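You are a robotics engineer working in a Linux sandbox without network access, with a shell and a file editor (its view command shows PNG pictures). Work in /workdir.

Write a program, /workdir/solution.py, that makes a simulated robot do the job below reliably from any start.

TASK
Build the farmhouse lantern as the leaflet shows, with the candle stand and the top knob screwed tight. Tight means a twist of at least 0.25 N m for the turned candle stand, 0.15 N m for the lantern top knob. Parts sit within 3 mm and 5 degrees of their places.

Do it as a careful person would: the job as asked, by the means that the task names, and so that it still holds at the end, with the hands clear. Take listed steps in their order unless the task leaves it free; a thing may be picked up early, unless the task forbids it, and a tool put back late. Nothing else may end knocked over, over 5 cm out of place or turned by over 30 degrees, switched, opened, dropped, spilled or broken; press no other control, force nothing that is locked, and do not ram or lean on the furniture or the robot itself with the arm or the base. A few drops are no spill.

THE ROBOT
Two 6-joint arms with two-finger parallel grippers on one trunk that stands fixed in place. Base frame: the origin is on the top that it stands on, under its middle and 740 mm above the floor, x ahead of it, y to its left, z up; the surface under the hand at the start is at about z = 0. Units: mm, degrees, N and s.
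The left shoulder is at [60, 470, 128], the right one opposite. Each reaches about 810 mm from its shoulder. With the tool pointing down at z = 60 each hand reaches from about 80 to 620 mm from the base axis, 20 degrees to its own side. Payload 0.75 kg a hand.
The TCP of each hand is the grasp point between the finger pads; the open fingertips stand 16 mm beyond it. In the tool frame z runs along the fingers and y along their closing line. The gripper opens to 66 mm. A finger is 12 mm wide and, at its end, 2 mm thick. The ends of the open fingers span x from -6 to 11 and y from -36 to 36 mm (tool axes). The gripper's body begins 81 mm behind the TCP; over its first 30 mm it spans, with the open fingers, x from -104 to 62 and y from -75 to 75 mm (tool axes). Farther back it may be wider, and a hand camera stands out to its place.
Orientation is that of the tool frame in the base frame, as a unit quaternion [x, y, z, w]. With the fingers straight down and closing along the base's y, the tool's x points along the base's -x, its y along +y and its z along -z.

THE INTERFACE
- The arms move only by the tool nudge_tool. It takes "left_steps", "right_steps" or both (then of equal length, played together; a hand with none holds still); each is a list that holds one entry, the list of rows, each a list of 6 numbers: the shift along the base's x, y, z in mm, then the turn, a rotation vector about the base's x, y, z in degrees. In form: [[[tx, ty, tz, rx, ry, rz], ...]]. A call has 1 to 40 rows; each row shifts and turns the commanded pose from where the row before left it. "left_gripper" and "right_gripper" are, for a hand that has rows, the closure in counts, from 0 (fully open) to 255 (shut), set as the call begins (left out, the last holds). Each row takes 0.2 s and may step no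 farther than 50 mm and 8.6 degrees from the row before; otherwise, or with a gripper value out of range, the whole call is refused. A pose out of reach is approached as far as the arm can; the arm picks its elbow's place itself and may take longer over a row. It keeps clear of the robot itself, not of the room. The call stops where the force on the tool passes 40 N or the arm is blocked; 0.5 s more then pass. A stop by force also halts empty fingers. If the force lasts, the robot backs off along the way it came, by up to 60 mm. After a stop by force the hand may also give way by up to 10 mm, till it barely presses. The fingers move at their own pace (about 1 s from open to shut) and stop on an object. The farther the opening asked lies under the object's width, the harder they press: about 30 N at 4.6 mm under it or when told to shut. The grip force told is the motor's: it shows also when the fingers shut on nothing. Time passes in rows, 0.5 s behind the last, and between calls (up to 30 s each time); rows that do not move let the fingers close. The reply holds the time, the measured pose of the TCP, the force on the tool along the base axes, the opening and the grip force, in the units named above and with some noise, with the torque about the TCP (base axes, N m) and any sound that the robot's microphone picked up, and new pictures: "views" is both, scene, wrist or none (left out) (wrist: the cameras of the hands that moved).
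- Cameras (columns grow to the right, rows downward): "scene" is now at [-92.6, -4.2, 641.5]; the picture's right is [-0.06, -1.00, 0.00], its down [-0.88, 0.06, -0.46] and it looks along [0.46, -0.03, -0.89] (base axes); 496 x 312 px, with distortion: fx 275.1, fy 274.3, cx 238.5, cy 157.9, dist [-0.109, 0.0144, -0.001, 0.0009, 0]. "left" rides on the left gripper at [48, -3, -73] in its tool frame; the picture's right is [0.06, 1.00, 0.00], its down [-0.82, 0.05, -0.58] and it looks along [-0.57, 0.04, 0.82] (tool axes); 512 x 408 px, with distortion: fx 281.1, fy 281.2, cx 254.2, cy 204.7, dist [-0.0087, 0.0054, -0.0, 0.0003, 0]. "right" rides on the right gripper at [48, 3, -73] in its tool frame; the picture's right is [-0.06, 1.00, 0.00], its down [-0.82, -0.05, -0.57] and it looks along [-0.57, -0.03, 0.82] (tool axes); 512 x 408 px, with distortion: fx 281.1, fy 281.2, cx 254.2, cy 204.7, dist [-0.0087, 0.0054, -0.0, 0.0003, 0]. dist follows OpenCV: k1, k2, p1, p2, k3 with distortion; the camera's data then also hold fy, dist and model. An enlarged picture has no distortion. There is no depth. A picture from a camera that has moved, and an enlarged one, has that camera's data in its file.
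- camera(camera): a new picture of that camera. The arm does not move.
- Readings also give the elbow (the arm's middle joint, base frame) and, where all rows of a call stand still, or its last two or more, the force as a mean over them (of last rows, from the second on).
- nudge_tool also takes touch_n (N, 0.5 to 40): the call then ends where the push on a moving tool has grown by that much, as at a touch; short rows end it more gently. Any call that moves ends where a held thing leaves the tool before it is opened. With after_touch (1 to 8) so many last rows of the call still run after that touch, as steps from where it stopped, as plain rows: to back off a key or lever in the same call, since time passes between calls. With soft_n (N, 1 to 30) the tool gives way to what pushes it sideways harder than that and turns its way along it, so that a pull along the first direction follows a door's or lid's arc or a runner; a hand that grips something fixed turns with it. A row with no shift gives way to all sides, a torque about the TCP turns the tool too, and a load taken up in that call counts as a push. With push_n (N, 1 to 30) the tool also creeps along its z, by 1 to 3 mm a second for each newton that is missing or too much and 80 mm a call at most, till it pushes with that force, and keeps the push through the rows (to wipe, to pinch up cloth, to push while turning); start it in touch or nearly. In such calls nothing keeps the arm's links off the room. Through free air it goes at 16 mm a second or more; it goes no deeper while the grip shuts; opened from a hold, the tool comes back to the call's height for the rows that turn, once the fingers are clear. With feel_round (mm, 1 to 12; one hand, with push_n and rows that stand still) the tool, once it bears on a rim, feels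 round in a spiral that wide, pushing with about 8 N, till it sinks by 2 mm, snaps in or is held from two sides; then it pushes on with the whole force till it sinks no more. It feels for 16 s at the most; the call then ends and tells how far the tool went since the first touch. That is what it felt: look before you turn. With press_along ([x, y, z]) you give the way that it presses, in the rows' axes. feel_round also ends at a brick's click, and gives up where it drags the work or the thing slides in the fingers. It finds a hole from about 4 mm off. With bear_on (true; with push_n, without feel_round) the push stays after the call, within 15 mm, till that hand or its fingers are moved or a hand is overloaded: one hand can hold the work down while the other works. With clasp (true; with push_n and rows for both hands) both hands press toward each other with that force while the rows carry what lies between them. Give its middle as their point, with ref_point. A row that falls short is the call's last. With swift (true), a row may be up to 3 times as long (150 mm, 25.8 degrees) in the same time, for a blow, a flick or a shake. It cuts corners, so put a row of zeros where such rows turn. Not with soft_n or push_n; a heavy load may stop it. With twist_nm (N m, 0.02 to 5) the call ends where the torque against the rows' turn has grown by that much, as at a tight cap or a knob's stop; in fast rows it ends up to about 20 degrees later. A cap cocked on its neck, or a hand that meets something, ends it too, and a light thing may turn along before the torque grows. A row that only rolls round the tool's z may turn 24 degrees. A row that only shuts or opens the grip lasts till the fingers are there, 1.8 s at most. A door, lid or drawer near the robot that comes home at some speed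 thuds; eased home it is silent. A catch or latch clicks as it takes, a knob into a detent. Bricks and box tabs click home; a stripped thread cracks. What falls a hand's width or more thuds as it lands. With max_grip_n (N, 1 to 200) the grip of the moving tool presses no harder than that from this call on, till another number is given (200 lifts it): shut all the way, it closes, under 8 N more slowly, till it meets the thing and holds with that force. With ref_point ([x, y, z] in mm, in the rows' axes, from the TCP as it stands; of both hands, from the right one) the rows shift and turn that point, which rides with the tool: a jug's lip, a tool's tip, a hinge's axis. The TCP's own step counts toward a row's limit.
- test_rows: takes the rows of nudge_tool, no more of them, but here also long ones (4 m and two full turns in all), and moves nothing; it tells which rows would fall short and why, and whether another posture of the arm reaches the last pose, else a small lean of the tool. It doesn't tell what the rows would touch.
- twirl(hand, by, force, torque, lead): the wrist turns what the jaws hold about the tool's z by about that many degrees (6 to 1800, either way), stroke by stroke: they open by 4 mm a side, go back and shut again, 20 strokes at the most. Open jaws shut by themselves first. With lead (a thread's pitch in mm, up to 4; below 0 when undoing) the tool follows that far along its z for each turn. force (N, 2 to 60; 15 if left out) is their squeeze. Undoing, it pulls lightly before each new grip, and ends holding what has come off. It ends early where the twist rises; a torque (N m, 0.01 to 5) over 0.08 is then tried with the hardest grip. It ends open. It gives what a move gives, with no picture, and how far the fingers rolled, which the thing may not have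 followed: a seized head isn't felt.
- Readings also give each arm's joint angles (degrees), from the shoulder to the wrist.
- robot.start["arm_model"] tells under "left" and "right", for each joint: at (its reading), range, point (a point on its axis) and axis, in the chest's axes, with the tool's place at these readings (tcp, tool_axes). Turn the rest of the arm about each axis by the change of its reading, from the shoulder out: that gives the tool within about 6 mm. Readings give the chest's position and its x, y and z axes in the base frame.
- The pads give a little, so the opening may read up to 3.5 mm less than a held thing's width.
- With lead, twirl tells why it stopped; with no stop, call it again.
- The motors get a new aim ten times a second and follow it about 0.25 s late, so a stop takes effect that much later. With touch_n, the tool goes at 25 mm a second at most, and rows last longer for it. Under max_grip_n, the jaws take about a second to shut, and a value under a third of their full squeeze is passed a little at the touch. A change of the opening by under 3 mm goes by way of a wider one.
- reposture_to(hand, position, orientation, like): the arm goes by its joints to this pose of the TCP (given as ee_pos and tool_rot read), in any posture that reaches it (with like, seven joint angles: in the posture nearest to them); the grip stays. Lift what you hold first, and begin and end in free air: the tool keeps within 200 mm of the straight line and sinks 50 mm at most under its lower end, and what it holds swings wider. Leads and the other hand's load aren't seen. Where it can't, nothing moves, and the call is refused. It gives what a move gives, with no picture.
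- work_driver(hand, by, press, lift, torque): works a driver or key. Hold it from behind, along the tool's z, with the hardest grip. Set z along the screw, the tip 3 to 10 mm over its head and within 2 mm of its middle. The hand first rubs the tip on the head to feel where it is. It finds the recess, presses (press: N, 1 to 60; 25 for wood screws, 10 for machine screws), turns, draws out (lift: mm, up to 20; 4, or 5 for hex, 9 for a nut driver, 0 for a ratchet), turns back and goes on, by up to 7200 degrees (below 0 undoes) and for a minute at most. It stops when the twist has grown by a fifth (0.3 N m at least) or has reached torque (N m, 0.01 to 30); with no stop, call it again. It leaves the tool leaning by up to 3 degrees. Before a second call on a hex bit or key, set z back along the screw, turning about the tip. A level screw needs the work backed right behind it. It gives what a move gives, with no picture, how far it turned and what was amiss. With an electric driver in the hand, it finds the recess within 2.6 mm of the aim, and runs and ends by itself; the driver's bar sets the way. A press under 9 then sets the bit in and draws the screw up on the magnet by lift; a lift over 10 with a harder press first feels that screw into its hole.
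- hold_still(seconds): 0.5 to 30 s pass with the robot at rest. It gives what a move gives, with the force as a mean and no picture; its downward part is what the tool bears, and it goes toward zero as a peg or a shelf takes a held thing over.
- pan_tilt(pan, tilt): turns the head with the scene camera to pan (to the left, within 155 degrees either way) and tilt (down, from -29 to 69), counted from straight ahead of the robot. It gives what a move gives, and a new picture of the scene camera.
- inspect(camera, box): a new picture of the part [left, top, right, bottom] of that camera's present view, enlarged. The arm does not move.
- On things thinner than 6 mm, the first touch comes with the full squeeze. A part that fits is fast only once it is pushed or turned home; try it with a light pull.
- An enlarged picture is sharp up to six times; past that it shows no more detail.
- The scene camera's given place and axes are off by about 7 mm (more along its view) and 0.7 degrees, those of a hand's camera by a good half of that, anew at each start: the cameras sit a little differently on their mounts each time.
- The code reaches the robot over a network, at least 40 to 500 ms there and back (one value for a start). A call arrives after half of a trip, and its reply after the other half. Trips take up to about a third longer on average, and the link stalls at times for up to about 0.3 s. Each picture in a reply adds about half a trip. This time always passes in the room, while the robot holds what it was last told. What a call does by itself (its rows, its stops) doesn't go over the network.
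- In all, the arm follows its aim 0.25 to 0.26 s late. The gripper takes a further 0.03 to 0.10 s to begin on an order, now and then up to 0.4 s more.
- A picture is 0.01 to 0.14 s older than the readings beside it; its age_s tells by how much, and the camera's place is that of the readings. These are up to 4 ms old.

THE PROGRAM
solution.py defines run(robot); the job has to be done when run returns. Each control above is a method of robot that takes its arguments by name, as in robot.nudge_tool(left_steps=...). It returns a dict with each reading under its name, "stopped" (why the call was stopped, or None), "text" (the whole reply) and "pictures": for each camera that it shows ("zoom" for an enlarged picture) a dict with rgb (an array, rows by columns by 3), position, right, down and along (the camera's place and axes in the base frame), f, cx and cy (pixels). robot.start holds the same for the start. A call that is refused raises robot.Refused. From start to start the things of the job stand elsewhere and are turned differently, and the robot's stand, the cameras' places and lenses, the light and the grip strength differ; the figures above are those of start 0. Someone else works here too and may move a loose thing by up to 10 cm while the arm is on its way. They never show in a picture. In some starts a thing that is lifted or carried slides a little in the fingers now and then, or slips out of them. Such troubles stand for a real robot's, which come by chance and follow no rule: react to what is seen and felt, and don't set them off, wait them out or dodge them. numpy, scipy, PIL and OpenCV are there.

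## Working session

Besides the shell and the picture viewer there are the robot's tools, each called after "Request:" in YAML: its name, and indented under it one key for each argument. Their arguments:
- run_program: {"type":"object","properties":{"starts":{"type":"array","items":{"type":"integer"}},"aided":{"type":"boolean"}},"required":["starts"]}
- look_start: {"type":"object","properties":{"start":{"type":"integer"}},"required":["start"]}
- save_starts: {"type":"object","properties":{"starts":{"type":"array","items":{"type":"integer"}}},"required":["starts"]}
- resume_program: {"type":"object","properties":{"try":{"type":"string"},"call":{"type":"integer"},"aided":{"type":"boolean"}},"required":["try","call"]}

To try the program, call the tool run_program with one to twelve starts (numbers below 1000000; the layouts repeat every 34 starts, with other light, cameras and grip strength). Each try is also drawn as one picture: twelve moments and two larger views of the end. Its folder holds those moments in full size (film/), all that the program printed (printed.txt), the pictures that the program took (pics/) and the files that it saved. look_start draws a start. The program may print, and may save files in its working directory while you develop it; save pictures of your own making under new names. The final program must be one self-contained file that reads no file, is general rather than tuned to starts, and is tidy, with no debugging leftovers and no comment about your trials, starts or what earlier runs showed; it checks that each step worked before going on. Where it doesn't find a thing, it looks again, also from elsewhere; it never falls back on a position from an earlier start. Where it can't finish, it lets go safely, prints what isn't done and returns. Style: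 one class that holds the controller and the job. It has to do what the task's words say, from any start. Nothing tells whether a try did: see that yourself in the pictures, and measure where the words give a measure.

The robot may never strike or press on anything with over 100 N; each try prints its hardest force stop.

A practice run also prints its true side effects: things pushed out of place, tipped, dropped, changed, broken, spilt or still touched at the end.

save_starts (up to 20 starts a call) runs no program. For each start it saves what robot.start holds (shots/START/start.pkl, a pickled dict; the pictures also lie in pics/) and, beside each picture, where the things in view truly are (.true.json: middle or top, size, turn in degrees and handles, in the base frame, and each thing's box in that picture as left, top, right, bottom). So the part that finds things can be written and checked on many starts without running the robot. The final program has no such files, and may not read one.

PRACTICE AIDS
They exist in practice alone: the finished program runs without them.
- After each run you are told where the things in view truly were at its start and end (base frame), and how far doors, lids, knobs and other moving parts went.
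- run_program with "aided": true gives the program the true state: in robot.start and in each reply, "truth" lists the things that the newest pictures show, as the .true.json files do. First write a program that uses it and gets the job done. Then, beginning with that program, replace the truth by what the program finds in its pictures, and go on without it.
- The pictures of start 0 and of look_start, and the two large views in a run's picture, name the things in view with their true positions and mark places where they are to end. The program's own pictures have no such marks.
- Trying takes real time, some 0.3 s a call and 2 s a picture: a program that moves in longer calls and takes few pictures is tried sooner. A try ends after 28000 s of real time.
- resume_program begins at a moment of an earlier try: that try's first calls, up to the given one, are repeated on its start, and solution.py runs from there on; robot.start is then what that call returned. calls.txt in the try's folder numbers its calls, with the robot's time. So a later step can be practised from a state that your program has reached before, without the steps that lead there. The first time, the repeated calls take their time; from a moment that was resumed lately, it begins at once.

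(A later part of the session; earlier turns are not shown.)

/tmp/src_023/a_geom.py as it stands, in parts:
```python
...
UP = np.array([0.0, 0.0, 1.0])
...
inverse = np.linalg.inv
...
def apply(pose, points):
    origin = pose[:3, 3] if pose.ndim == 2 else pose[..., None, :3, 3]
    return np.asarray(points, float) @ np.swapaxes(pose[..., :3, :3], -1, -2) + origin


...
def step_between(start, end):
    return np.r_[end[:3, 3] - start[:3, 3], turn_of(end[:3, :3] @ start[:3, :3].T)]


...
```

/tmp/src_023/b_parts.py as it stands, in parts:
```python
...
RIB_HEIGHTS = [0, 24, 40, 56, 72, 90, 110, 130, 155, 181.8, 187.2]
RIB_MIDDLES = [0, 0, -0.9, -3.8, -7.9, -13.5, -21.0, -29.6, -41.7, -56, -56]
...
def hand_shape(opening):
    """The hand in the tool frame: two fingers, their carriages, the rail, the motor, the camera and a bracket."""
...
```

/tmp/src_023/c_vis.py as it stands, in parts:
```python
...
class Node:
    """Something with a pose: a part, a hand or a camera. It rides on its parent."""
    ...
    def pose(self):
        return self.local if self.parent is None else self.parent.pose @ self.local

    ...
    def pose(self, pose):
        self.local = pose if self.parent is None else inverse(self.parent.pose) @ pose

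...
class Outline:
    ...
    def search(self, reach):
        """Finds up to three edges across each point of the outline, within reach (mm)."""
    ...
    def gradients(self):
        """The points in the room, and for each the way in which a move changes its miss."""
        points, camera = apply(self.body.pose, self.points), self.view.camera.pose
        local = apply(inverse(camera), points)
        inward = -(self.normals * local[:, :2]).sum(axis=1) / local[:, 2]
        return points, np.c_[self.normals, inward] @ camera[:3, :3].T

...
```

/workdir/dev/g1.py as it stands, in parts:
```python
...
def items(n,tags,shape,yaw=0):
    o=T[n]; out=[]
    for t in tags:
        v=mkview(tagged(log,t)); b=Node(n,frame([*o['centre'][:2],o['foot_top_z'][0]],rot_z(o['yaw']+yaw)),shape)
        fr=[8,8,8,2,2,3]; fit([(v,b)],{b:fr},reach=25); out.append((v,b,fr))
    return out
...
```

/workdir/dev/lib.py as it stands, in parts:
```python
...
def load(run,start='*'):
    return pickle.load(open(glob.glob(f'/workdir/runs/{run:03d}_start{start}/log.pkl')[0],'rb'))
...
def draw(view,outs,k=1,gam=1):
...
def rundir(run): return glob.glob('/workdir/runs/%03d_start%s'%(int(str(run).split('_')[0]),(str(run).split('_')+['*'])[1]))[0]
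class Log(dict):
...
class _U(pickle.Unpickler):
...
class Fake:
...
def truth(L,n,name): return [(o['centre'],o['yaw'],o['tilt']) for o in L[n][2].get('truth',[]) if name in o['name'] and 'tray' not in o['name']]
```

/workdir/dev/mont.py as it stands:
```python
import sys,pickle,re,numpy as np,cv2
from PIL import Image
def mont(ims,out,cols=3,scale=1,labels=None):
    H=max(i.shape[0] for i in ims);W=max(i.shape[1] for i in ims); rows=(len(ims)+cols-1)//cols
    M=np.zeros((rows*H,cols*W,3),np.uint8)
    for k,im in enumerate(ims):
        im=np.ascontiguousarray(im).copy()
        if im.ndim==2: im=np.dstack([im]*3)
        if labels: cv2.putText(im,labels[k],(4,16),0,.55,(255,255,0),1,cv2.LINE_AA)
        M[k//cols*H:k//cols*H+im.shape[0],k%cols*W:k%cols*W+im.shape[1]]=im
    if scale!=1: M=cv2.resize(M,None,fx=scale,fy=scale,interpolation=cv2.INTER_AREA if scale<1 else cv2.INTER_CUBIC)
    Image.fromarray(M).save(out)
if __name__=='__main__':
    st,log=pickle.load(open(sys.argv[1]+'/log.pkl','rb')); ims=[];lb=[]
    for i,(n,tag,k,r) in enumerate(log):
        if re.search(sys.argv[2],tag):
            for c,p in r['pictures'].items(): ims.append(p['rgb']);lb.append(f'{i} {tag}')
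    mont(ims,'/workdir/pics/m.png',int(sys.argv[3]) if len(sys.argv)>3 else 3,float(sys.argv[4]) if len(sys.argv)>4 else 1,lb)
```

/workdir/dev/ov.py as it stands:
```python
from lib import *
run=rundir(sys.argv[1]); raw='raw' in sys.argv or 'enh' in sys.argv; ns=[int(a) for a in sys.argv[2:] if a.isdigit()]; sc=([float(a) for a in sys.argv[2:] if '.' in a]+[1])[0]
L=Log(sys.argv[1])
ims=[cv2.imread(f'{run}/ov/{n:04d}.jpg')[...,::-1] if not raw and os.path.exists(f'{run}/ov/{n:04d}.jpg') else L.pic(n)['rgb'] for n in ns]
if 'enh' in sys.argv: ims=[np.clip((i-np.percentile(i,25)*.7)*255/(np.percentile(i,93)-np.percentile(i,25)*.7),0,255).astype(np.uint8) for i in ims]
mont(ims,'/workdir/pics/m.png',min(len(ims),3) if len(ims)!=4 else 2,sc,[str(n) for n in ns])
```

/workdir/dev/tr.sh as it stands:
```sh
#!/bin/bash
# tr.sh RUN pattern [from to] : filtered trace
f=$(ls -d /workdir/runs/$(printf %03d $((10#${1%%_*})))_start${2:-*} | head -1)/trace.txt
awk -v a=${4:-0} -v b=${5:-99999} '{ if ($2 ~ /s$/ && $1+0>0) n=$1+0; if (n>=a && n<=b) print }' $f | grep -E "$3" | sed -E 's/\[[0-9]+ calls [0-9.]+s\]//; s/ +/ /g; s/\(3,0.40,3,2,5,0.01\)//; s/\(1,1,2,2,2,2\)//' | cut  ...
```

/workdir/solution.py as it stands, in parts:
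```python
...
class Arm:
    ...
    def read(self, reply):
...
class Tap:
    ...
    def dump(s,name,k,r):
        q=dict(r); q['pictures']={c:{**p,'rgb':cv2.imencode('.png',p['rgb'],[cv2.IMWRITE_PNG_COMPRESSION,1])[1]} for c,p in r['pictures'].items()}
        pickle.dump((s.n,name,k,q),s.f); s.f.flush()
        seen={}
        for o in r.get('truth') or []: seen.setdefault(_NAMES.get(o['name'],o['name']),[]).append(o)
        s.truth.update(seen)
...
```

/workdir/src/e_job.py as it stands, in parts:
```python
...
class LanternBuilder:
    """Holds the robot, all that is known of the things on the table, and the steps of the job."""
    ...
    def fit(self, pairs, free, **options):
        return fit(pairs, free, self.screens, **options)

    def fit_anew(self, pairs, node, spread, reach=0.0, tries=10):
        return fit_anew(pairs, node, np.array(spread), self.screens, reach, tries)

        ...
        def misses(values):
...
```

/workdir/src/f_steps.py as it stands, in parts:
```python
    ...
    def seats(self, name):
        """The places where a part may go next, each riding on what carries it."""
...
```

```bash
cd /workdir; for k in 1 2 4 5; do stat -c '%n %y' runs/024_start$k/ck_00[56]*.pkl | head -1; done; cd dev; W=230 ./tr.sh 24 5 'lower|wiggle|observe|rel |MISHAP|look_at' 500 590 | head -70
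```

```text
runs/024_start1/ck_0056.pkl 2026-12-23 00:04:02.709381882 +0000
runs/024_start2/ck_0056.pkl 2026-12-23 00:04:04.712721332 +0000
runs/024_start5/ck_0060.pkl 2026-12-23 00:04:10.936721052 +0000
 504 1039s look_at_floor -> 1.15 [341.9 78.1] 24.8 s:flo 0.01/164 s:sta 0.00/66
 507 1039s observe left rib  -> bias [ 1.4 -0.1 -0.9 -0.2 -0.1 0.2] body [-1.2 -0.2 0.6 0.5 3. -0. ]
 rel [ 22.8 -40.3 132.1] true [ 23. -40. 130.] tilt 2.6/2 yaw -65.0
 511 1046s observe left rib  -> bias [ 1.8 0.4 -1.1 -0.1 -0.1 -0. ] body [ 0.1 0. -1.6 0.5 1.6 -0. ]
 rel [ 21. -41.4 133.2] true [ 19. -42. 133.] tilt 1.9/3 yaw -65.0
 514 1053s lower left rib 11 0.06 -> 22.93 xy [ 2.2 -0.3] F [-1.1 3.9 6.2] rel [ 17.8 -43.7 128.6] true [ 16. -45. 128.] tilt 1.0/5 yaw -65.0
 516 1058s wiggle left rib 9 [0. 0.] -> 22.74 xy [ 3. -0.6] F [-2.1 7.4 8.7] rel [ 17.6 -44.9 128.4] true [ 16. -47. 128.] tilt 1.2/6 yaw -65.0
 521 1063s look_at_floor -> 0.64 [342.1 78.1] 25.0 s:flo 0.00/158 s:sta 0.00/165
 524 1063s observe left rib  -> bias [ 0.5 -0.5 -0.6 -0.1 0. -0.4] body [-0.6 0.3 -0.9 0.9 -2.4 0. ]
 rel [ 15.3 -45.5 133.1] true [ 17. -44. 133.] tilt 2.7/5 yaw -65.0
 527 1073s lower left rib 11 0.06 -> 22.63 xy [0.4 0.3] F [-1.3 -2.3 6.4] rel [ 18. -41.9 128.4] true [ 19. -40. 128.] tilt 0.9/3 yaw -64.0
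 529 1078s wiggle left rib 9 [-0. 0.] -> 23.22 xy [2.2 0.5] F [-1.6 3.3 5.8] rel [ 18.7 -42.6 128.7] true [ 20. -41. 128.] tilt 1.3/3 yaw -65.0
 534 1083s look_at_floor -> 0.45 [342. 78.] 24.9 s:flo 0.00/131 s:sta 0.00/160
 537 1083s observe left rib  -> bias [ 1.4 0.5 -0.7 -0.1 -0.1 -0.3] body [ 0.7 -0.1 0.9 -0.1 1.3 -0. ]
 rel [ 21.5 -39.8 134.6] true [ 20. -40. 134.] tilt 1.3/2 yaw -64.0
 541 1094s lower left rib 11 0.06 -> 23.00 xy [ 1.2 -0.2] F [-2.8 3.8 6.5] rel [ 17.6 -43. 128.7] true [ 17. -44. 128.] tilt 1.0/4 yaw -64.0
 543 1099s wiggle left rib 9 [ 0. -0.7] -> 23.12 xy [ 2.7 -0.8] F [-1.7 7.2 8.3] rel [ 17.4 -43.9 128.6] true [ 16. -44. 128.] tilt 1.3/5 yaw -65.0
 548 1104s look_at_floor -> 0.28 [342.3 78. ] 25.2 s:flo 0.00/154 s:sta 0.00/158
 551 1104s observe left rib  -> bias [ 1.7 -0.1 -1.1 -0.3 -0. -0.1] body [-0. 0.2 -1.1 0.3 -2. 0. ]
 rel [ 16.6 -44. 132.7] true [ 17. -43. 133.] tilt 1.9/4 yaw -64.0
 554 1114s lower left rib 11 0.06 -> 21.90 xy [0.8 1. ] F [-2. 3.9 4. ] rel [ 19.4 -42.1 127.7] true [ 20. -41. 129.] tilt 0.6/2 yaw -65.0
 556 1119s wiggle left rib 9 [0.6 0.8] -> 21.65 xy [3.6 1.4] F [-1.4 6.4 6.1] rel [ 20.7 -43.1 127.1] true [ 21. -42. 128.] tilt 1.1/2 yaw -65.0
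 561 1123s look_at_floor -> 0.55 [342.1 77.9] 25.0 s:flo 0.01/164 s:sta 0.00/66
 564 1123s observe left rib  -> bias [ 2. 0.5 -0.9 -0. -0. 0.2] body [-0.4 -0. -0.5 0.1 0.4 -0. ]
 rel [ 20.4 -42.3 133.4] true [ 21. -41. 135.] tilt 0.6/2 yaw -65.0
 570 1138s lower left rib 11 0.06 -> 21.35 xy [0.1 0.3] F [-1. 1.1 5.1] rel [ 18.3 -41.5 127.1] true [ 18. -40. 128.] tilt 0.8/3 yaw -65.0
 572 1143s wiggle left rib 9 [-1.3 -0.2] -> 21.41 xy [1.5 0.5] F [0.1 3. 6.4] rel [ 18.5 -41.9 126.9] true [ 18. -41. 128.] tilt 1.3/3 yaw -65.0
 577 1147s look_at_floor -> 0.34 [342.1 78. ] 24.9 s:flo 0.00/125 s:sta 0.00/163
 580 1147s observe left rib  -> bias [ 1.8 0.4 -1. -0. 0. 0.1] body [-0.3 0.1 -1.3 0.3 1.1 -0. ]
 rel [ 19.3 -42.2 134.1] true [ 18. -41. 137.] tilt 1.3/2 yaw -65.0
 585 1160s lower left rib 11 0.06 -> 19.62 xy [2.5 0. ] F [-1.3 3.7 5.2] rel [ 18.7 -44.4 125.5] true [ 18. -43. 128.] tilt 0.8/4 yaw -65.0
 587 1166s wiggle left rib 9 [ 1.4 -1. ] -> 19.35 xy [ 3.2 -0.3] F [-2.1 1.7 7.7] rel [ 18.1 -45.8 125.3] true [ 17. -45. 128.] tilt 1.3/5 yaw -65.0
 588 1169s put left rib MISHAP the rib does not go instat: cannot statx 'runs/024_start4/ck_00[56]*.pkl': No such file or directory
```

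```bash
cd /workdir/dev; W=260 ./tr.sh 24 5 'l:flo|s:flo|travel|settle' 500 526 | grep -v look_at; python3 ov.py 024_5 509 510 511 515 1.3
```

```text
 501 1039s travel left [ -77.7 50. 63.8 71.2 88.6 -119.9] -> [ -77.4 51.1 64.2 72. 88.7 -119.9]
 l:flo 0.79/77 l:flo 0.78/82 s:flo 0.91/76 l:dis 0.59/88 l:dis 0.57/88 s:dis 0.76/84 l:sta 0.81/47 l:sta 0.77/47 s:sta 0.61/251 s:vot 0.26/174 s:chi 0.34/254 s:rib 0.91/174 l:rib 0.90/121 l:rib 0.88/121 s:rib 0.46/99
 508 1046s settle left [363.3 9.7 81. ] 2.00 [42.3 3.8 22.4] -> [-0.4 -0.2 0.8 -0.2 0.2 -0.2]
 l:flo 0.83/71 l:flo 0.80/80 s:flo 0.85/79 l:dis 0.56/88 l:dis 0.49/88 s:dis 0.72/93 l:sta 0.82/49 l:sta 0.82/49 s:sta 0.58/255 s:vot 0.20/174 s:chi 0.33/254 s:rib 0.92/176 l:rib 0.91/127 l:rib 0.91/127 s:rib 0.50/102
 512 1050s settle left [362.7 9.7 80.3] 1.00 [44. 4.2 22. ] -> [-0.7 0.4 -1.1 -0. 0. -0.1]
 518 1063s settle left [362.7 9.7 82.1] 2.00 [43.8 4.2 21.9] -> [-0.2 -0.1 -1. 0.3 0.1 -0.1]
 l:flo 0.82/67 l:flo 0.79/72 s:flo 0.86/79 l:dis 0.56/85 l:dis 0.60/85 s:dis 0.76/102 l:sta 0.71/51 l:sta 0.69/51 s:sta 0.61/256 s:vot 0.20/175 s:chi 0.33/253 s:rib 0.94/176 l:rib 0.88/121 l:rib 0.88/121 s:rib 0.62/102
 525 1070s settle left [363.8 10.4 81.4] 1.00 [44.3 5.1 23.4] -> [-0.2 0.1 -1.6 0.2 -0. 0.2]Traceback (most recent call last):
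  File "/workdir/dev/ov.py", line 4, in <module>
    ims=[cv2.imread(f'{run}/ov/{n:04d}.jpg')[...,::-1] if not raw and os.path.exists(f'{run}/ov/{n:04d}.jpg') else L.pic(n)['rgb'] for n in ns]
                                                                                                                   ~~~~~^^^
  File "/workdir/dev/lib.py", line 69, in pic
    def pic(s,n): return list(s.reply(n)['pictures'].values())[0]
                         ~~~~~~~~~~~~~~~~~~~~~~~~~~~~~~~~~~~~~^^^
IndexError: list index out of range
```

View /workdir/pics/m.png

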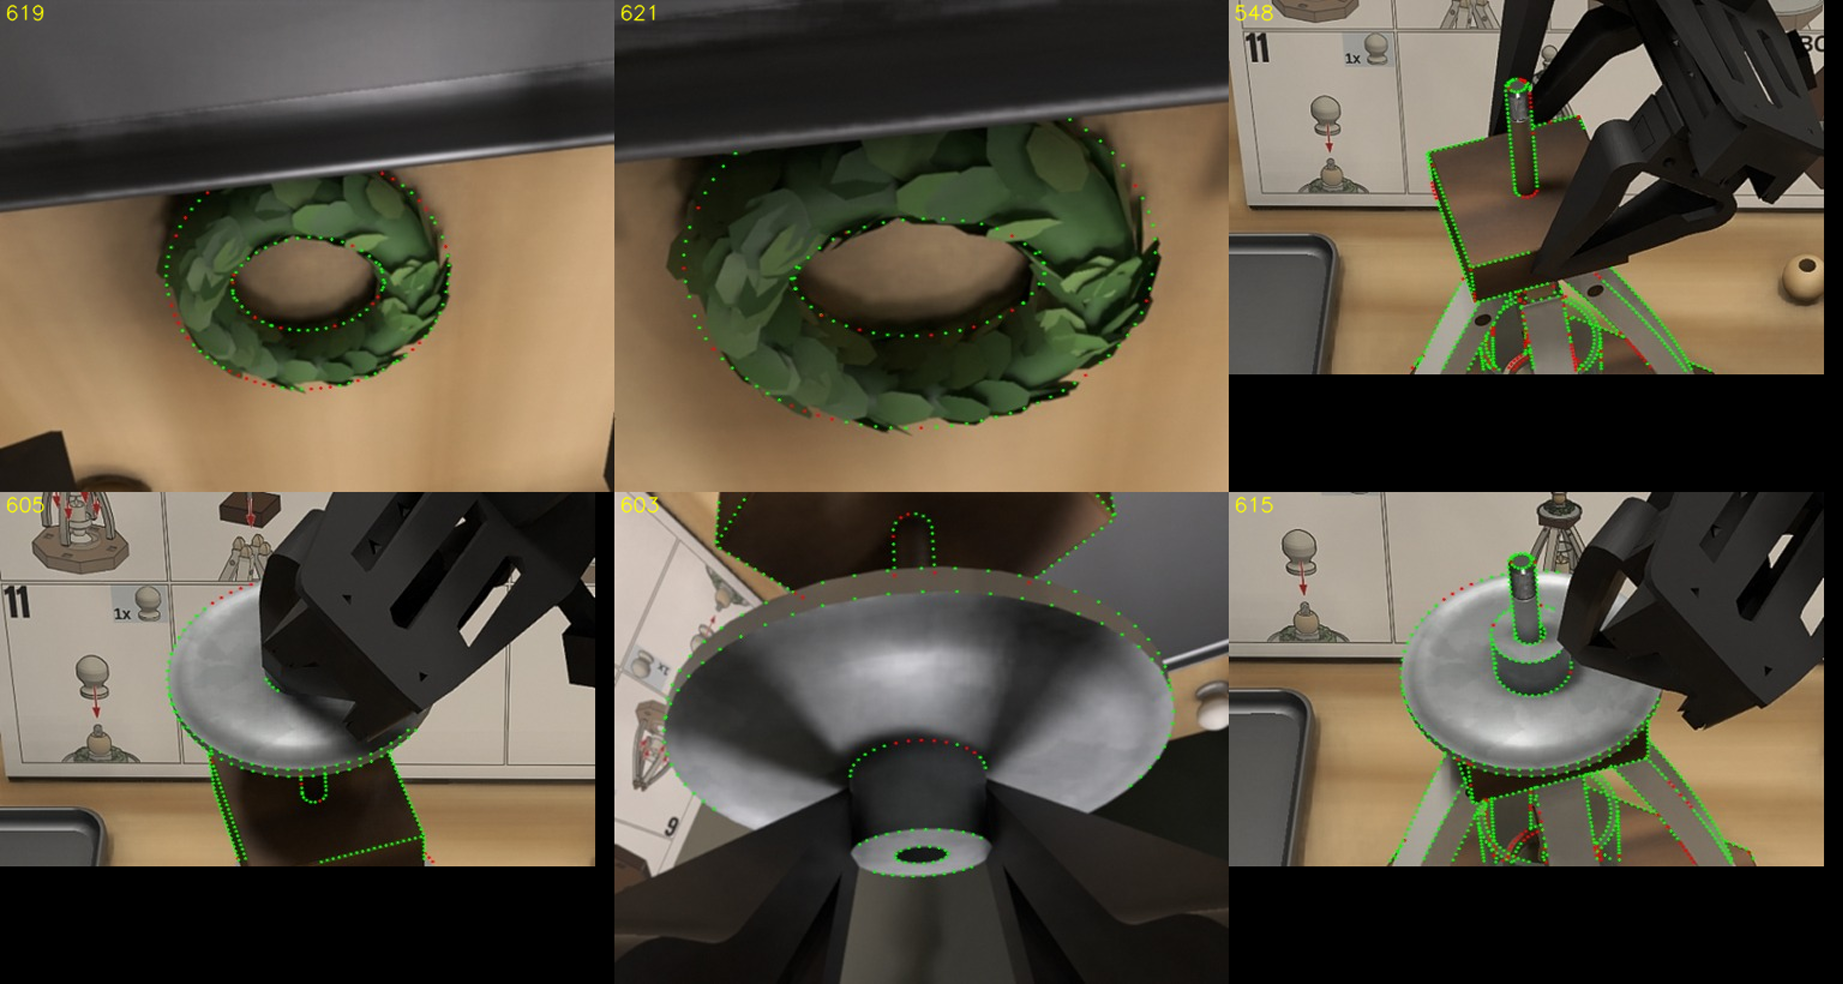

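```bash
cd /workdir/dev; sed -i 's/^L=Log(sys.argv\[1\])/L=Log(sys.argv[1]); ns=[n for n in ns if L[n][2]["pictures"]]; os.path.exists("\/workdir\/pics\/m.png") and os.remove("\/workdir\/pics\/m.png")/' ov.py; python3 ov.py 024_5 509 510 511 514 1.3
```

```text
(no output)
```

View /workdir/pics/m.png

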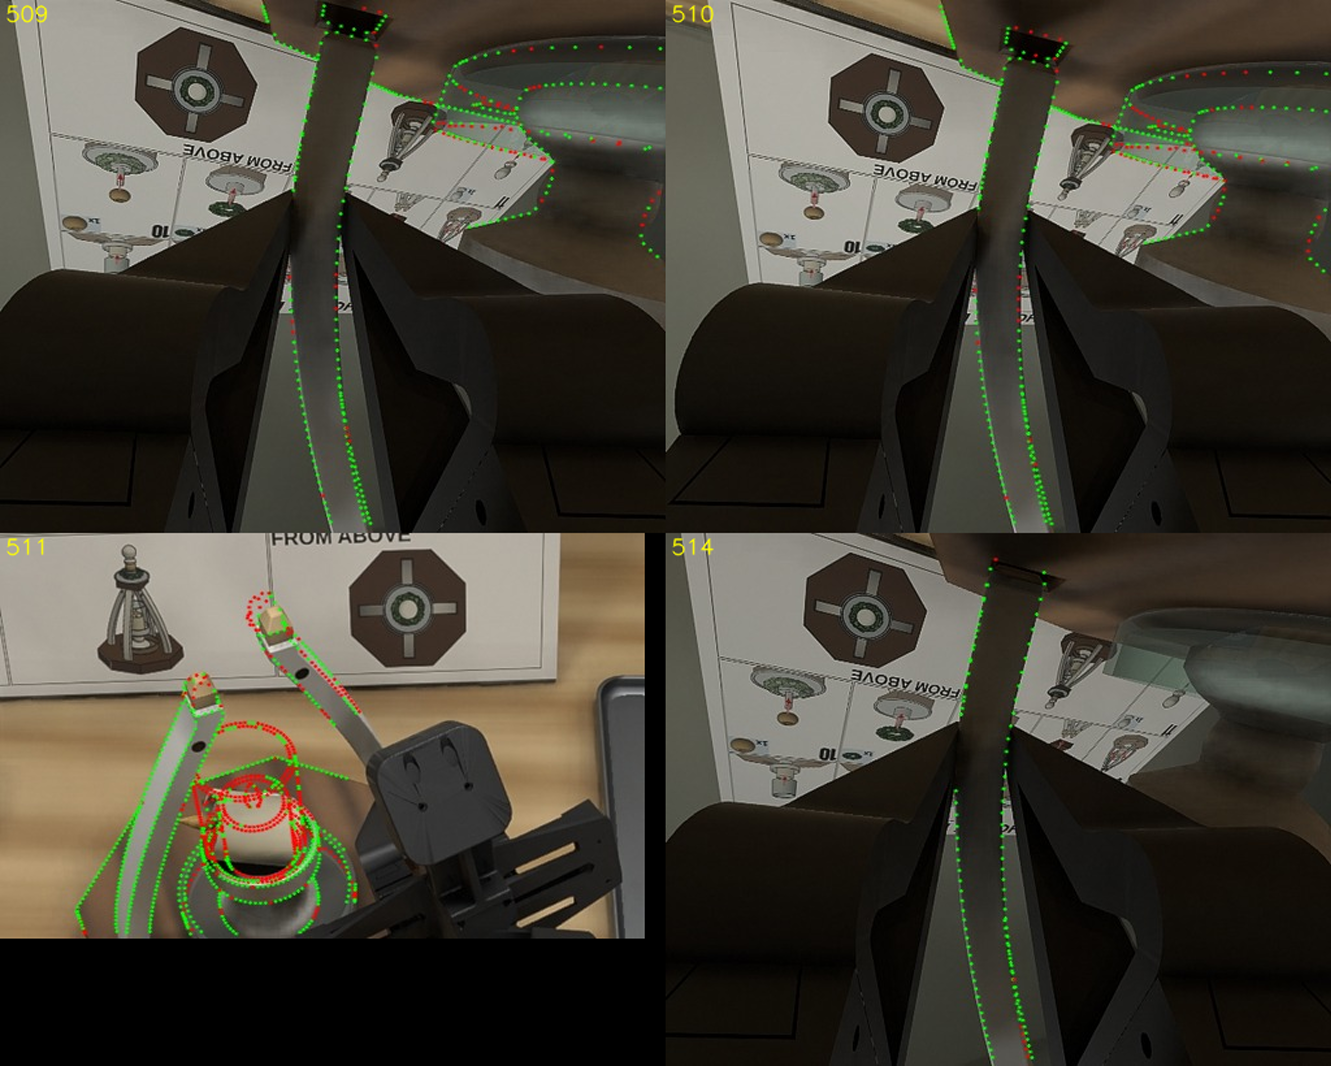

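```bash
cd /workdir/dev; cat > replay2.py <<'E'
# replay2.py RUN : replays the try's own solution.py on its log and saves the state before each observe as st/N.pkl
import os,sys,glob,pickle,cv2,tempfile
a=sys.argv[1].split('_'); d=glob.glob('/workdir/runs/%03d_start%s'%(int(a[0]),(a+['*'])[1]))[0]
f=open(d+'/log.pkl','rb'); os.makedirs(d+'/st',exist_ok=True)
def nxt():
    n,name,k,r=pickle.load(f); r['pictures']={c:{**p,'rgb':cv2.imdecode(p['rgb'],1)} for c,p in r['pictures'].items()}; return n,name,r
G={'__name__':'sol'}; os.chdir(tempfile.mkdtemp()); exec(compile(open(d+'/solution.py').read(),'sol','exec'),G)
G['Tap'].dump=lambda s,name,k,r:None; G['Tap'].flush=lambda s:None; G['checkpoint']=lambda *a:None
B=G['LanternBuilder']; ob=B.observe
def observe(s,arm,body,spread):
    with open(d+'/st/%04d.pkl'%G['TAP'].n,'wb') as o: G['_P'](o).dump(dict({k:v for k,v in s.__dict__.items() if k!='robot'},args=(arm,body,spread)))
    return ob(s,arm,body,spread)
B.observe=observe
class R:
    Refused=type('Refused',(Exception,),{})
    def __getattr__(s,name):
        def g(**k):
            n,nm,r=nxt(); assert nm==name,(n,nm,name)
            return r
        return g
r=R(); r.start=nxt()[2]; G['run'](r); print(open('trace.txt').read()[-300:])
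E
(time python3 replay2.py 024_5 > /tmp/r5.txt 2>&1 &) 2>/dev/null; python3 - <<'E'
from lib import *
L=Log('024_5')
print([o for o in L[511][2]['truth'] if 'rib' in o['name']][:3])
for n in range(499,516): print(n,L[n][0],[t for t in truth(L,n,'rib') if t[0][2]>110],truth(L,n,'floor'))
E
W=200 ./tr.sh 24 4 'MISHAP|CHECK|best_carry' | head -20
```

```text
[{'name': 'lantern rib', 'centre': [323.0, 471.0, 13.0], 'size': [69.0, 17.0, 200.0], 'yaw': -95.0, 'tilt': 90, 'foot_top_z': [4.0, 21.0]}, {'name': 'lantern rib', 'centre': [327.0, 423.0, 13.0], 'size': [69.0, 17.0, 200.0], 'yaw': -95.0, 'tilt': 90, 'foot_top_z': [4.0, 21.0]}, {'name': 'lantern rib', 'centre': [362.0, 41.0, 133.0], 'size': [69.0, 17.0, 200.0], 'yaw': -65.0, 'tilt': 3, 'foot_top_z': [32.0, 233.0]}]
499 nudge_tool [] [([343.0, 83.0, 22.0], -156.0, 0)]
500 inspect [] [([343.0, 83.0, 22.0], -156.0, 0)]
501 nudge_tool [([366.0, 43.0, 130.0], -65.0, 3)] [([343.0, 83.0, 22.0], -156.0, 0)]
502 inspect [([366.0, 43.0, 130.0], -65.0, 3)] [([343.0, 83.0, 22.0], -156.0, 0)]
503 inspect [([366.0, 43.0, 130.0], -65.0, 3)] [([343.0, 83.0, 22.0], -156.0, 0)]
504 inspect [([366.0, 43.0, 130.0], -65.0, 2)] [([343.0, 83.0, 22.0], -156.0, 0)]
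505 inspect [([366.0, 43.0, 130.0], -65.0, 2)] [([343.0, 83.0, 22.0], -156.0, 0)]
506 inspect [([366.0, 43.0, 130.0], -65.0, 2)] [([343.0, 83.0, 22.0], -156.0, 0)]
507 inspect [([366.0, 43.0, 130.0], -65.0, 2)] [([343.0, 83.0, 22.0], -156.0, 0)]
508 nudge_tool [([362.0, 41.0, 133.0], -65.0, 3)] [([343.0, 83.0, 22.0], -156.0, 0)]
509 inspect [([362.0, 41.0, 133.0], -65.0, 3)] [([343.0, 83.0, 22.0], -156.0, 0)]
510 inspect [([362.0, 41.0, 133.0], -65.0, 3)] [([343.0, 83.0, 22.0], -156.0, 0)]
511 inspect [([362.0, 41.0, 133.0], -65.0, 3)] [([343.0, 83.0, 22.0], -156.0, 0)]
512 nudge_tool [([359.0, 40.0, 130.0], -64.0, 4)] [([343.0, 83.0, 22.0], -156.0, 0)]
513 nudge_tool [([359.0, 38.0, 128.0], -65.0, 5)] [([343.0, 83.0, 22.0], -156.0, 0)]
514 inspect [([359.0, 38.0, 128.0], -65.0, 5)] [([343.0, 83.0, 22.0], -156.0, 0)]
515 nudge_tool [([359.0, 36.0, 128.0], -65.0, 6)] [([343.0, 83.0, 22.0], -156.0, 0)]
 76 216s ==== CHECKPOINT prepared real 192s
 77 216s best_carry dish (dish) -> (0.73,right,[-29. 33.9 21. ],dish) 
 108 264s ==== CHECKPOINT dish real 246s
 109 264s best_carry stand (stand) -> (0.02,right,[-0.1 0. 57.6],stand) 
 141 315s ==== CHECKPOINT stand real 300s
 844 1868s screw stand MISHAP the stand does not come tight
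1161 2604s ==== CHECKPOINT stand real 2076s
1162 2604s best_carry votive (votive) -> (2.51,right,[-2.6 2.6 40.9],votive) 
1176 2630s pick right votive [-2.6 2.6 40.9] MISHAP the fingers did not get hold of the votive
1193 2640s best_carry votive (votive) -> (2.96,right,[ 2.6 -2.6 40.9],votive) 
1206 2665s pick right votive [ 2.6 -2.6 40.9] MISHAP the fingers did not get hold of the votive
1223 2675s best_carry votive (votive) -> (2.84,right,[ 2.6 -2.6 40.9],votive) 
1236 2699s pick right votive [ 2.6 -2.6 40.9] MISHAP the fingers did not get hold of the votive
1253 2708s best_carry votive (votive) -> (2.92,right,[ 2.6 -2.6 40.9],votive) 
1266 2731s pick right votive [ 2.6 -2.6 40.9] MISHAP the fingers did not get hold of the votive
1283 2741s best_carry votive (votive) -> (2.90,right,[ 2.6 -2.6 40.9],votive) 
1296 2765s pick right votive [ 2.6 -2.6 40.9] MISHAP the fingers did not get hold of the votive
1313 2775s best_carry votive (votive) -> (2.89,right,[ 2.6 -2.6 40.9],votive) 
1326 2798s pick right votive [ 2.6 -2.6 40.9] MISHAP the fingers did not get hold of the votive
1343 2808s best_carry votive (votive) -> (2.86,right,[ 2.6 -2.6 40.9],votive) 
```

```bash
cd /workdir/dev; sleep 120; ls ../runs/024_start5/st | tr '\n' ' '; cat /tmp/r5.txt; cat >> lib.py <<'E'
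def state(run,n):
    b=LanternBuilder.__new__(LanternBuilder); b.__dict__=_U(open(rundir(run)+'/st/%04d.pkl'%n,'rb')).load()
    for a in b.arms: a.hand.shape=hand_shape(round(a.opening))
    return b
Fake.Refused=type('Refused',(Exception,),{})
E
cat > t14.py <<'E'
from lib import *
L=Log('024_5'); ims=[]
for n in (504,508,521,534):
    b=state('024_5',n); b.robot=Fake(L,n+1); arm,body,spread=b.args
    seat=min(b.seats('rib'),key=lambda s:np.linalg.norm(s.place-body.place))
    rel=lambda:step_between(np.eye(4),inverse(seat.pose)@body.pose)
    print(n,'before',rel()); outs=b.observe(arm,body,spread); print('  after',rel(),[round(o.support,2) for o in outs],truth(L,n,'rib')[2:3])
    far=outs[2].view; x=Node('rib',body.pose,body.shape); x.pivot=50*UP
    o=fit_anew([(far,x)],x,np.array([2,2,2,4,4,1.]),[s for s in b.screens if s is not body],3,30)
    print('  scene only',step_between(np.eye(4),inverse(seat.pose)@x.pose),round(o[0].support,2))
    ims.append(draw(far,outs[2:],2)[100:,150:800]); ims.append(draw(far,o,2)[100:,150:800])
mont(ims[:6],'/workdir/pics/m.png',2,.8)
E
python3 t14.py
```

```text
EXC AssertionError((66, 'inspect', 'nudge_tool'))
ile "sol", line 952, in drive
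  File "sol", line 928, in call
  File "sol", line 1734, in f
  File "/workdir/dev/replay2.py", line 18, in g
    n,nm,r=nxt(); assert nm==name,(n,nm,name)
                         ^^^^^^^^
AssertionError: (66, 'inspect', 'nudge_tool')

  65   186s END real 17s cpu 19s
Traceback (most recent call last):
  File "/workdir/dev/t14.py", line 4, in <module>
    b=state('024_5',n); b.robot=Fake(L,n+1); arm,body,spread=b.args
  File "/workdir/dev/lib.py", line 86, in state
    b=LanternBuilder.__new__(LanternBuilder); b.__dict__=_U(open(rundir(run)+'/st/%04d.pkl'%n,'rb')).load()
                                                            ~~~~^^^^^^^^^^^^^^^^^^^^^^^^^^^^^^^^^^^
FileNotFoundError: [Errno 2] No such file or directory: '/workdir/runs/024_start5/st/0504.pkl'
```

View /workdir/pics/m.png

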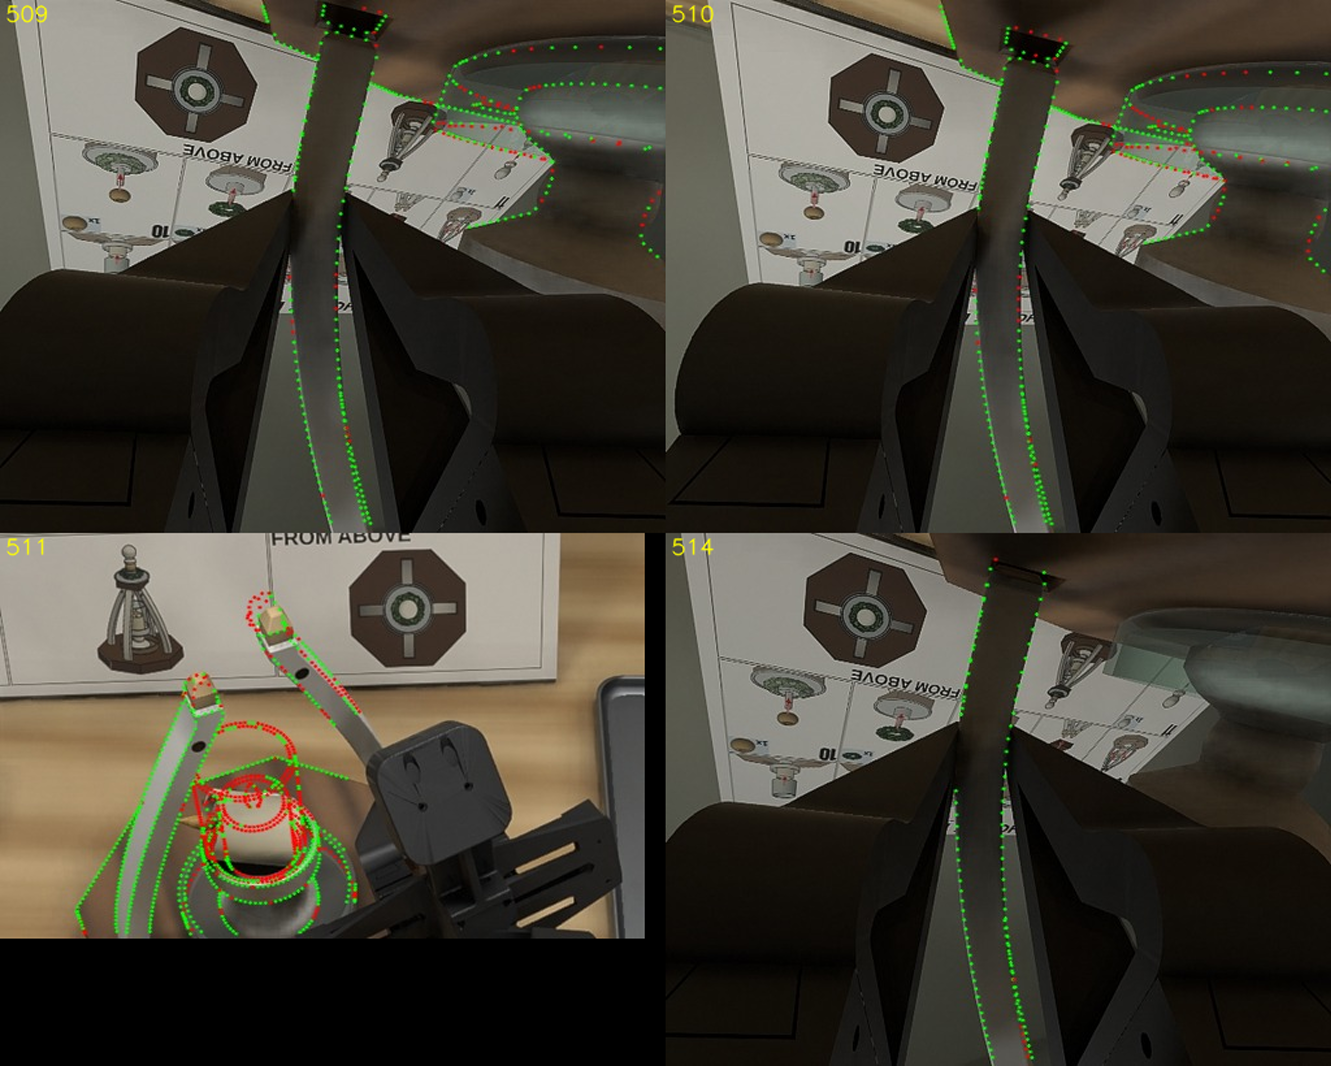

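```bash
cd /workdir/dev; python3 - <<'E'
s=open('replay2.py').read()
s=s.replace("import os,sys,glob,pickle,cv2,tempfile","import os\nos.environ['OMP_NUM_THREADS']=os.environ['OPENBLAS_NUM_THREADS']='1'\nimport sys,glob,pickle,cv2,tempfile")
s=s.replace("r=R(); r.start=nxt()[2]; G['run'](r)","r=R(); r.start=nxt()[2]\nif len(sys.argv)>2:\n    k=int(sys.argv[2]); G['RESUME']=(os.path.basename(d),k)\n    for _ in range(k): r.start=nxt()[2]\nG['run'](r)")
s=s.replace("assert nm==name,(n,nm,name)","assert nm==name and n<int((sys.argv+[9999]*3)[3]),(n,nm,name)")
open('replay2.py','w').write(s)
E
python3 replay2.py 024_5 472 800 | tail -3; ls ../runs/024_start5/st | tr '\n' ' '; rm ../pics/m.png; python3 t14.py
```

```text
 799  1533s END real 113s cpu 115s

0504.pkl 0508.pkl 0521.pkl 0534.pkl 0548.pkl 0561.pkl 0577.pkl 0623.pkl 0627.pkl 0640.pkl 0653.pkl 0668.pkl 0681.pkl 0694.pkl 0739.pkl 0743.pkl 0757.pkl 0770.pkl 0785.pkl 504 before [-3.04  2.6  25.77  1.03  1.4  -0.54]
  after [-2.98  0.68 25.43 -1.94  1.72 -0.21] [0.9, 0.88, 0.46] [([366.0, 43.0, 130.0], -65.0, 2)]
  scene only [-2.92  2.91 26.2   0.98  2.   -1.1 ] 0.8
508 before [ 0.16 -0.68 28.76 -0.24 -0.11 -0.2 ]
  after [-0.37 -0.95 27.11 -1.77  0.43 -0.36] [0.91, 0.91, 0.5] [([362.0, 41.0, 133.0], -65.0, 3)]
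  scene only [ 0.21  2.92 28.66  2.78  0.39 -1.32] 0.82
521 before [ 0.21 -1.21 27.03  0.02  0.28 -1.15]
  after [-0.46 -1.04 26.56  2.39  1.25 -0.43] [0.88, 0.88, 0.62] [([360.0, 39.0, 133.0], -65.0, 5)]
  scene only [ 0.1   1.61 28.63  4.    0.9  -1.55] 0.86
534 before [-0.1  -0.42 27.91  0.03  0.12 -0.61]
  after [-0.84  0.83 28.73 -1.25 -0.09 -0.17] [0.87, 0.88, 0.42] [([363.0, 43.0, 134.0], -64.0, 2)]
  scene only [-0.1   4.21 30.35  2.39 -0.25 -1.09] 0.85
```

```bash
cd /workdir/dev; (python3 replay2.py 024_1 $(ls ../runs/024_start1/ck_* | sed 's/.*ck_0*//; s/.pkl//' | sed -n 6p) > /tmp/r1.txt 2>&1 &); ls ../runs/024_start1/ck_*| tr '\n' ' '; cat > t15.py <<'E'
from lib import *
L=Log('024_5'); ims=[]
for n in (504,508,521,534,627,743):
    b=state('024_5',n); b.robot=Fake(L,n+1); arm,body,spread=b.args
    seat=min(b.seats('rib'),key=lambda s:np.linalg.norm(s.place-body.place))
    rel=lambda:step_between(np.eye(4),inverse(seat.pose)@body.pose)
    outs=b.observe(arm,body,spread); near,wide,far=[o.view for o in outs]; print(n,'  after',rel(),[round(o.support,2) for o in outs])
    o=b.fit_anew([(far,body)],body,[1,.4,2,2,5,.01],3,20); print('   scene',rel(),round(o[0].support,2))
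    o=b.fit([(near,body),(far,body)],{body:[1.5,.4,2,2,.01,.01],far.camera:[1,1,1,.1,.1,.1]},widths=(1.2,.6,.35)); print('   joint',rel(),[round(x.support,2) for x in o])
    x=o[0]; x.search(2); m,w=x.misses(1.); P,ways=x.gradients(); out=(ways@body.pose[:3,:3])[:,0]; side=np.sign(x.points[:,0]-np.interp(x.points[:,2],RIB_HEIGHTS,RIB_MIDDLES))
    front=np.sign(x.points[:,1])==np.sign(apply(inverse(body.pose),near.camera.place)[1])
    for s in (1,-1): print('     side',s,' '.join('%5.2f'%np.median((m*np.sign(out))[k]) if (k:=(side==s)&front&(np.abs(out)>.6)&(x.points[:,2]>z)&(x.points[:,2]<z+15)&(w>.2)).sum()>1 else '     ' for z in range(0,150,15)))
    ims.append(draw(near,o[:1],2,.6)[:,300:700])
mont(ims[1:5],'/workdir/pics/m.png',4,1.1)
E
python3 t15.py
```

```text
../runs/024_start1/ck_0056.pkl ../runs/024_start1/ck_0116.pkl ../runs/024_start1/ck_0148.pkl ../runs/024_start1/ck_0376.pkl ../runs/024_start1/ck_0407.pkl ../runs/024_start1/ck_0439.pkl ../runs/024_start1/ck_0484.pkl ../runs/024_start1/ck_0528.pkl ../runs/024_start1/ck_0564.pkl 504   after [-2.98  0.68 25.43 -1.94  1.72 -0.21] [0.9, 0.88, 0.46]
   scene [-3.3   3.28 27.55  1.31  1.96  0.24] 0.8
   joint [-3.17  4.34 25.21  1.31  1.79  0.24] [0.85, 0.8]
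     side 1  0.04  0.08             -0.24  0.11 -0.10 -0.20 -0.30      
     side -1 -0.31 -0.22 -0.22 -0.39 -0.35  0.33  0.15  0.18 -0.01      
508   after [-0.37 -0.95 27.11 -1.77  0.43 -0.36] [0.91, 0.91, 0.5]
   scene [-0.75  3.   31.28  3.2   0.38  0.42] 0.81
   joint [-0.42  5.22 28.83  3.2   0.09  0.41] [0.77, 0.78]
     side 1 -0.01  0.04             -0.16  0.05 -0.05 -0.12 -0.18      
     side -1 -0.53 -0.44 -0.45 -0.60 -0.49  0.19  0.15  0.14 -0.00      
521   after [-0.46 -1.04 26.56  2.39  1.25 -0.43] [0.88, 0.88, 0.62]
   scene [-0.62  0.35 30.74  3.9   0.86 -0.2 ] 0.85
   joint [-0.36  0.39 28.96  3.9   0.7  -0.21] [0.93, 0.84]
     side 1 -0.04  0.14             -0.42  0.10 -0.00 -0.06 -0.06      
     side -1 -0.11 -0.01 -0.13 -0.23 -0.24 -0.14  0.36  0.11  0.16      
534   after [-0.84  0.83 28.73 -1.25 -0.09 -0.17] [0.87, 0.88, 0.42]
   scene [-1.27  4.05 32.98  2.73 -0.18  0.53] 0.85
   joint [-0.97  5.19 30.53  2.73 -0.44  0.52] [0.81, 0.82]
     side 1  0.04  0.14             -0.48  0.04 -0.11 -0.20 -0.29      
     side -1 -0.34 -0.24 -0.25 -0.47 -0.48  0.14  0.21  0.17 -0.03      
627   after [-0.91 -3.91 22.63 -2.87  0.84 -0.35] [0.98, 0.99, 0.66]
   scene [-0.88 -3.55 23.56 -2.52  0.75 -0.29] 0.71
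   joint [-0.92 -3.75 22.62 -2.52  0.82 -0.29] [0.97, 0.72]
     side 1 -0.10 -0.14  0.00  0.14 -0.03 -0.01  0.08  0.02  0.00      
     side -1  0.09 -0.01  0.11  0.02 -0.13 -0.23  0.18  0.02 -0.11      
743   after [ 0.1  -0.31 27.98 -0.74 -0.16  0.19] [0.96, 0.97, 0.58]
   scene [-0.02 -0.86 27.83 -1.54  0.12  0.07] 0.63
   joint [ 0.09 -0.74 28.06 -1.54 -0.14  0.06] [0.96, 0.61]
     side 1 -0.08  0.03  0.12       -0.21  0.05  0.04 -0.02  0.03      
     side -1  0.06 -0.03  0.05 -0.16 -0.32 -0.38  0.11 -0.02            
```

View /workdir/pics/m.png

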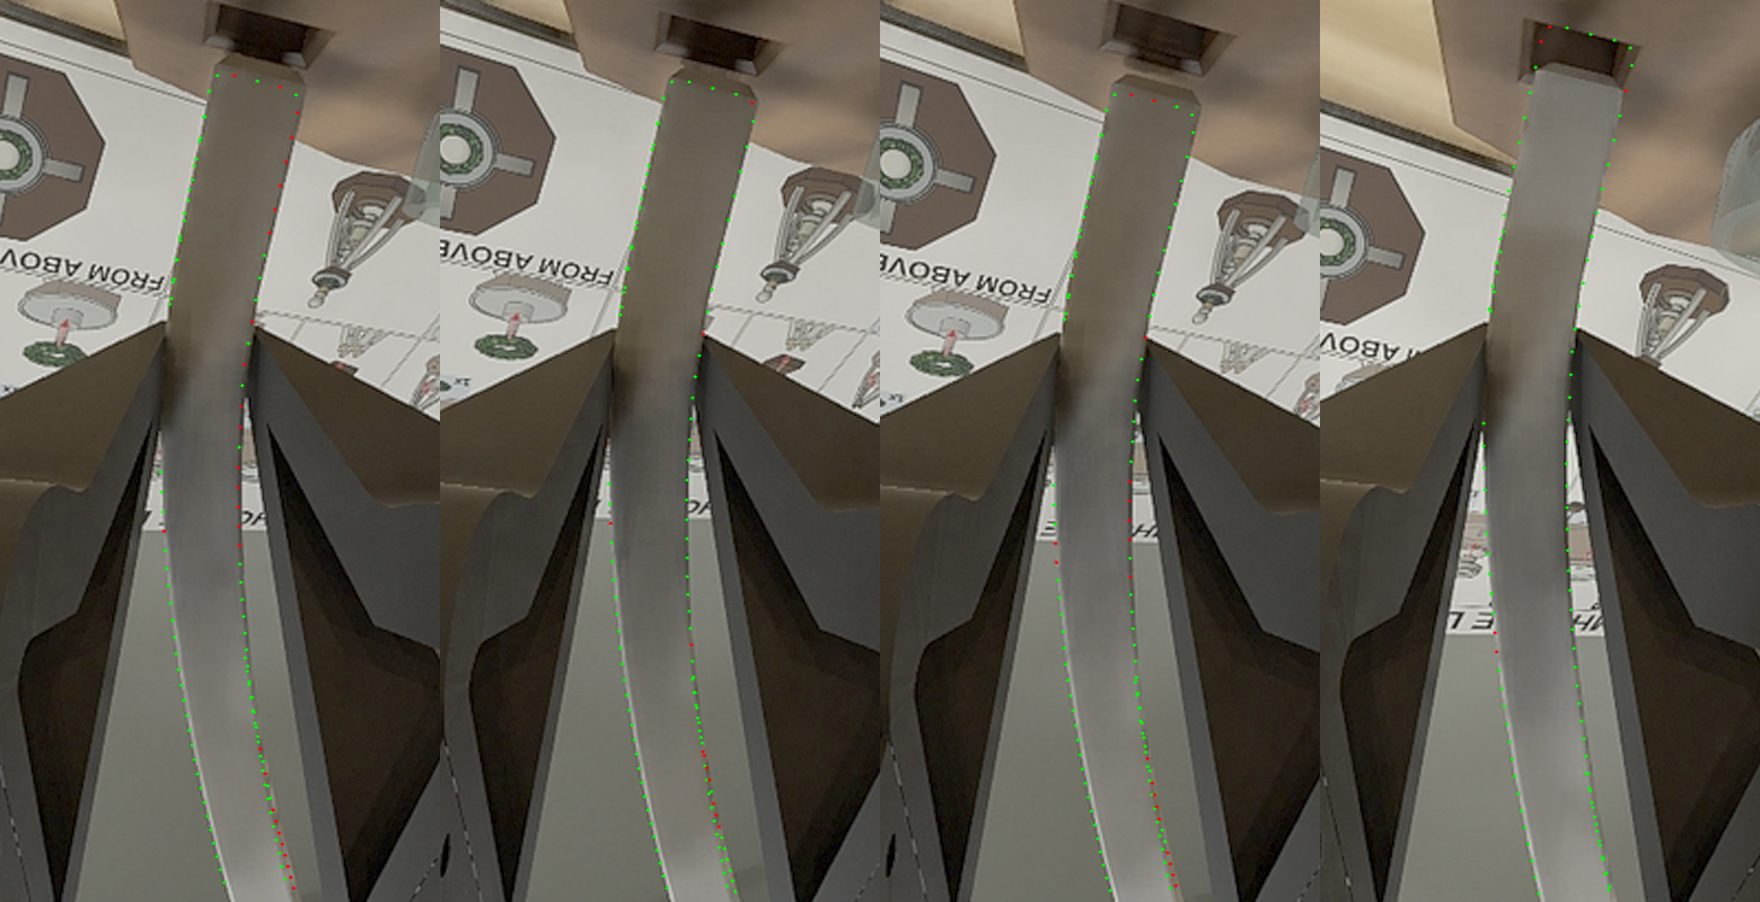

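```bash
cd /workdir/dev; cat /tmp/r1.txt | tail -2; python3 - <<'E'
s=open('replay2.py').read()
s=s.replace("B.observe=observe","""B.observe=observe
sp=B.sight_part
def sight_part(s,arm,body,*a):
    v=sp(s,arm,body,*a)
    if body.name=='rib': pickle.dump((G['TAP'].n,v.camera.pose,body.pose),open(d+'/st/p%04d.pkl'%G['TAP'].n,'wb'))
    return v
B.sight_part=sight_part""")
open('replay2.py','w').write(s)
E
(python3 replay2.py 024_1 439 570 | tail -2) & (python3 replay2.py 024_5 439 506 | tail -2; python3 replay2.py 024_5 788 836 | tail -2); wait; python3 replay2.py 023_3 240 310 | tail -2; ls ../runs/02[34]_start*/st/ | tr '\n' ' '
```

```text
 505  1039s END real 51s cpu 35s

 835  1592s END real 33s cpu 24s

 569  1210s END real 111s cpu 79s

 309   648s END real 24s cpu 24s

../runs/023_start3/st/: 0256.pkl 0261.pkl 0273.pkl p0245.pkl p0247.pkl p0298.pkl p0300.pkl  ../runs/024_start1/st/: 0464.pkl 0468.pkl 0481.pkl 0510.pkl 0514.pkl 0525.pkl 0542.pkl 0546.pkl 0561.pkl p0454.pkl p0456.pkl p0500.pkl p0502.pkl p0534.pkl p0536.pkl  ../runs/024_start5/st/: 0455.pkl 0459.pkl 0469.pkl 0504.pkl 0508.pkl 0521.pkl 0534.pkl 0548.pkl 0561.pkl 0577.pkl 0623.pkl 0627.pkl 0640.pkl 0653.pkl 0668.pkl 0681.pkl 0694.pkl 0739.pkl 0743.pkl 0757.pkl 0770.pkl 0785.pkl 0817.pkl 0821.pkl 0832.pkl p0444.pkl p0446.pkl p0494.pkl p0496.pkl p0807.pkl p0809.pkl 
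```

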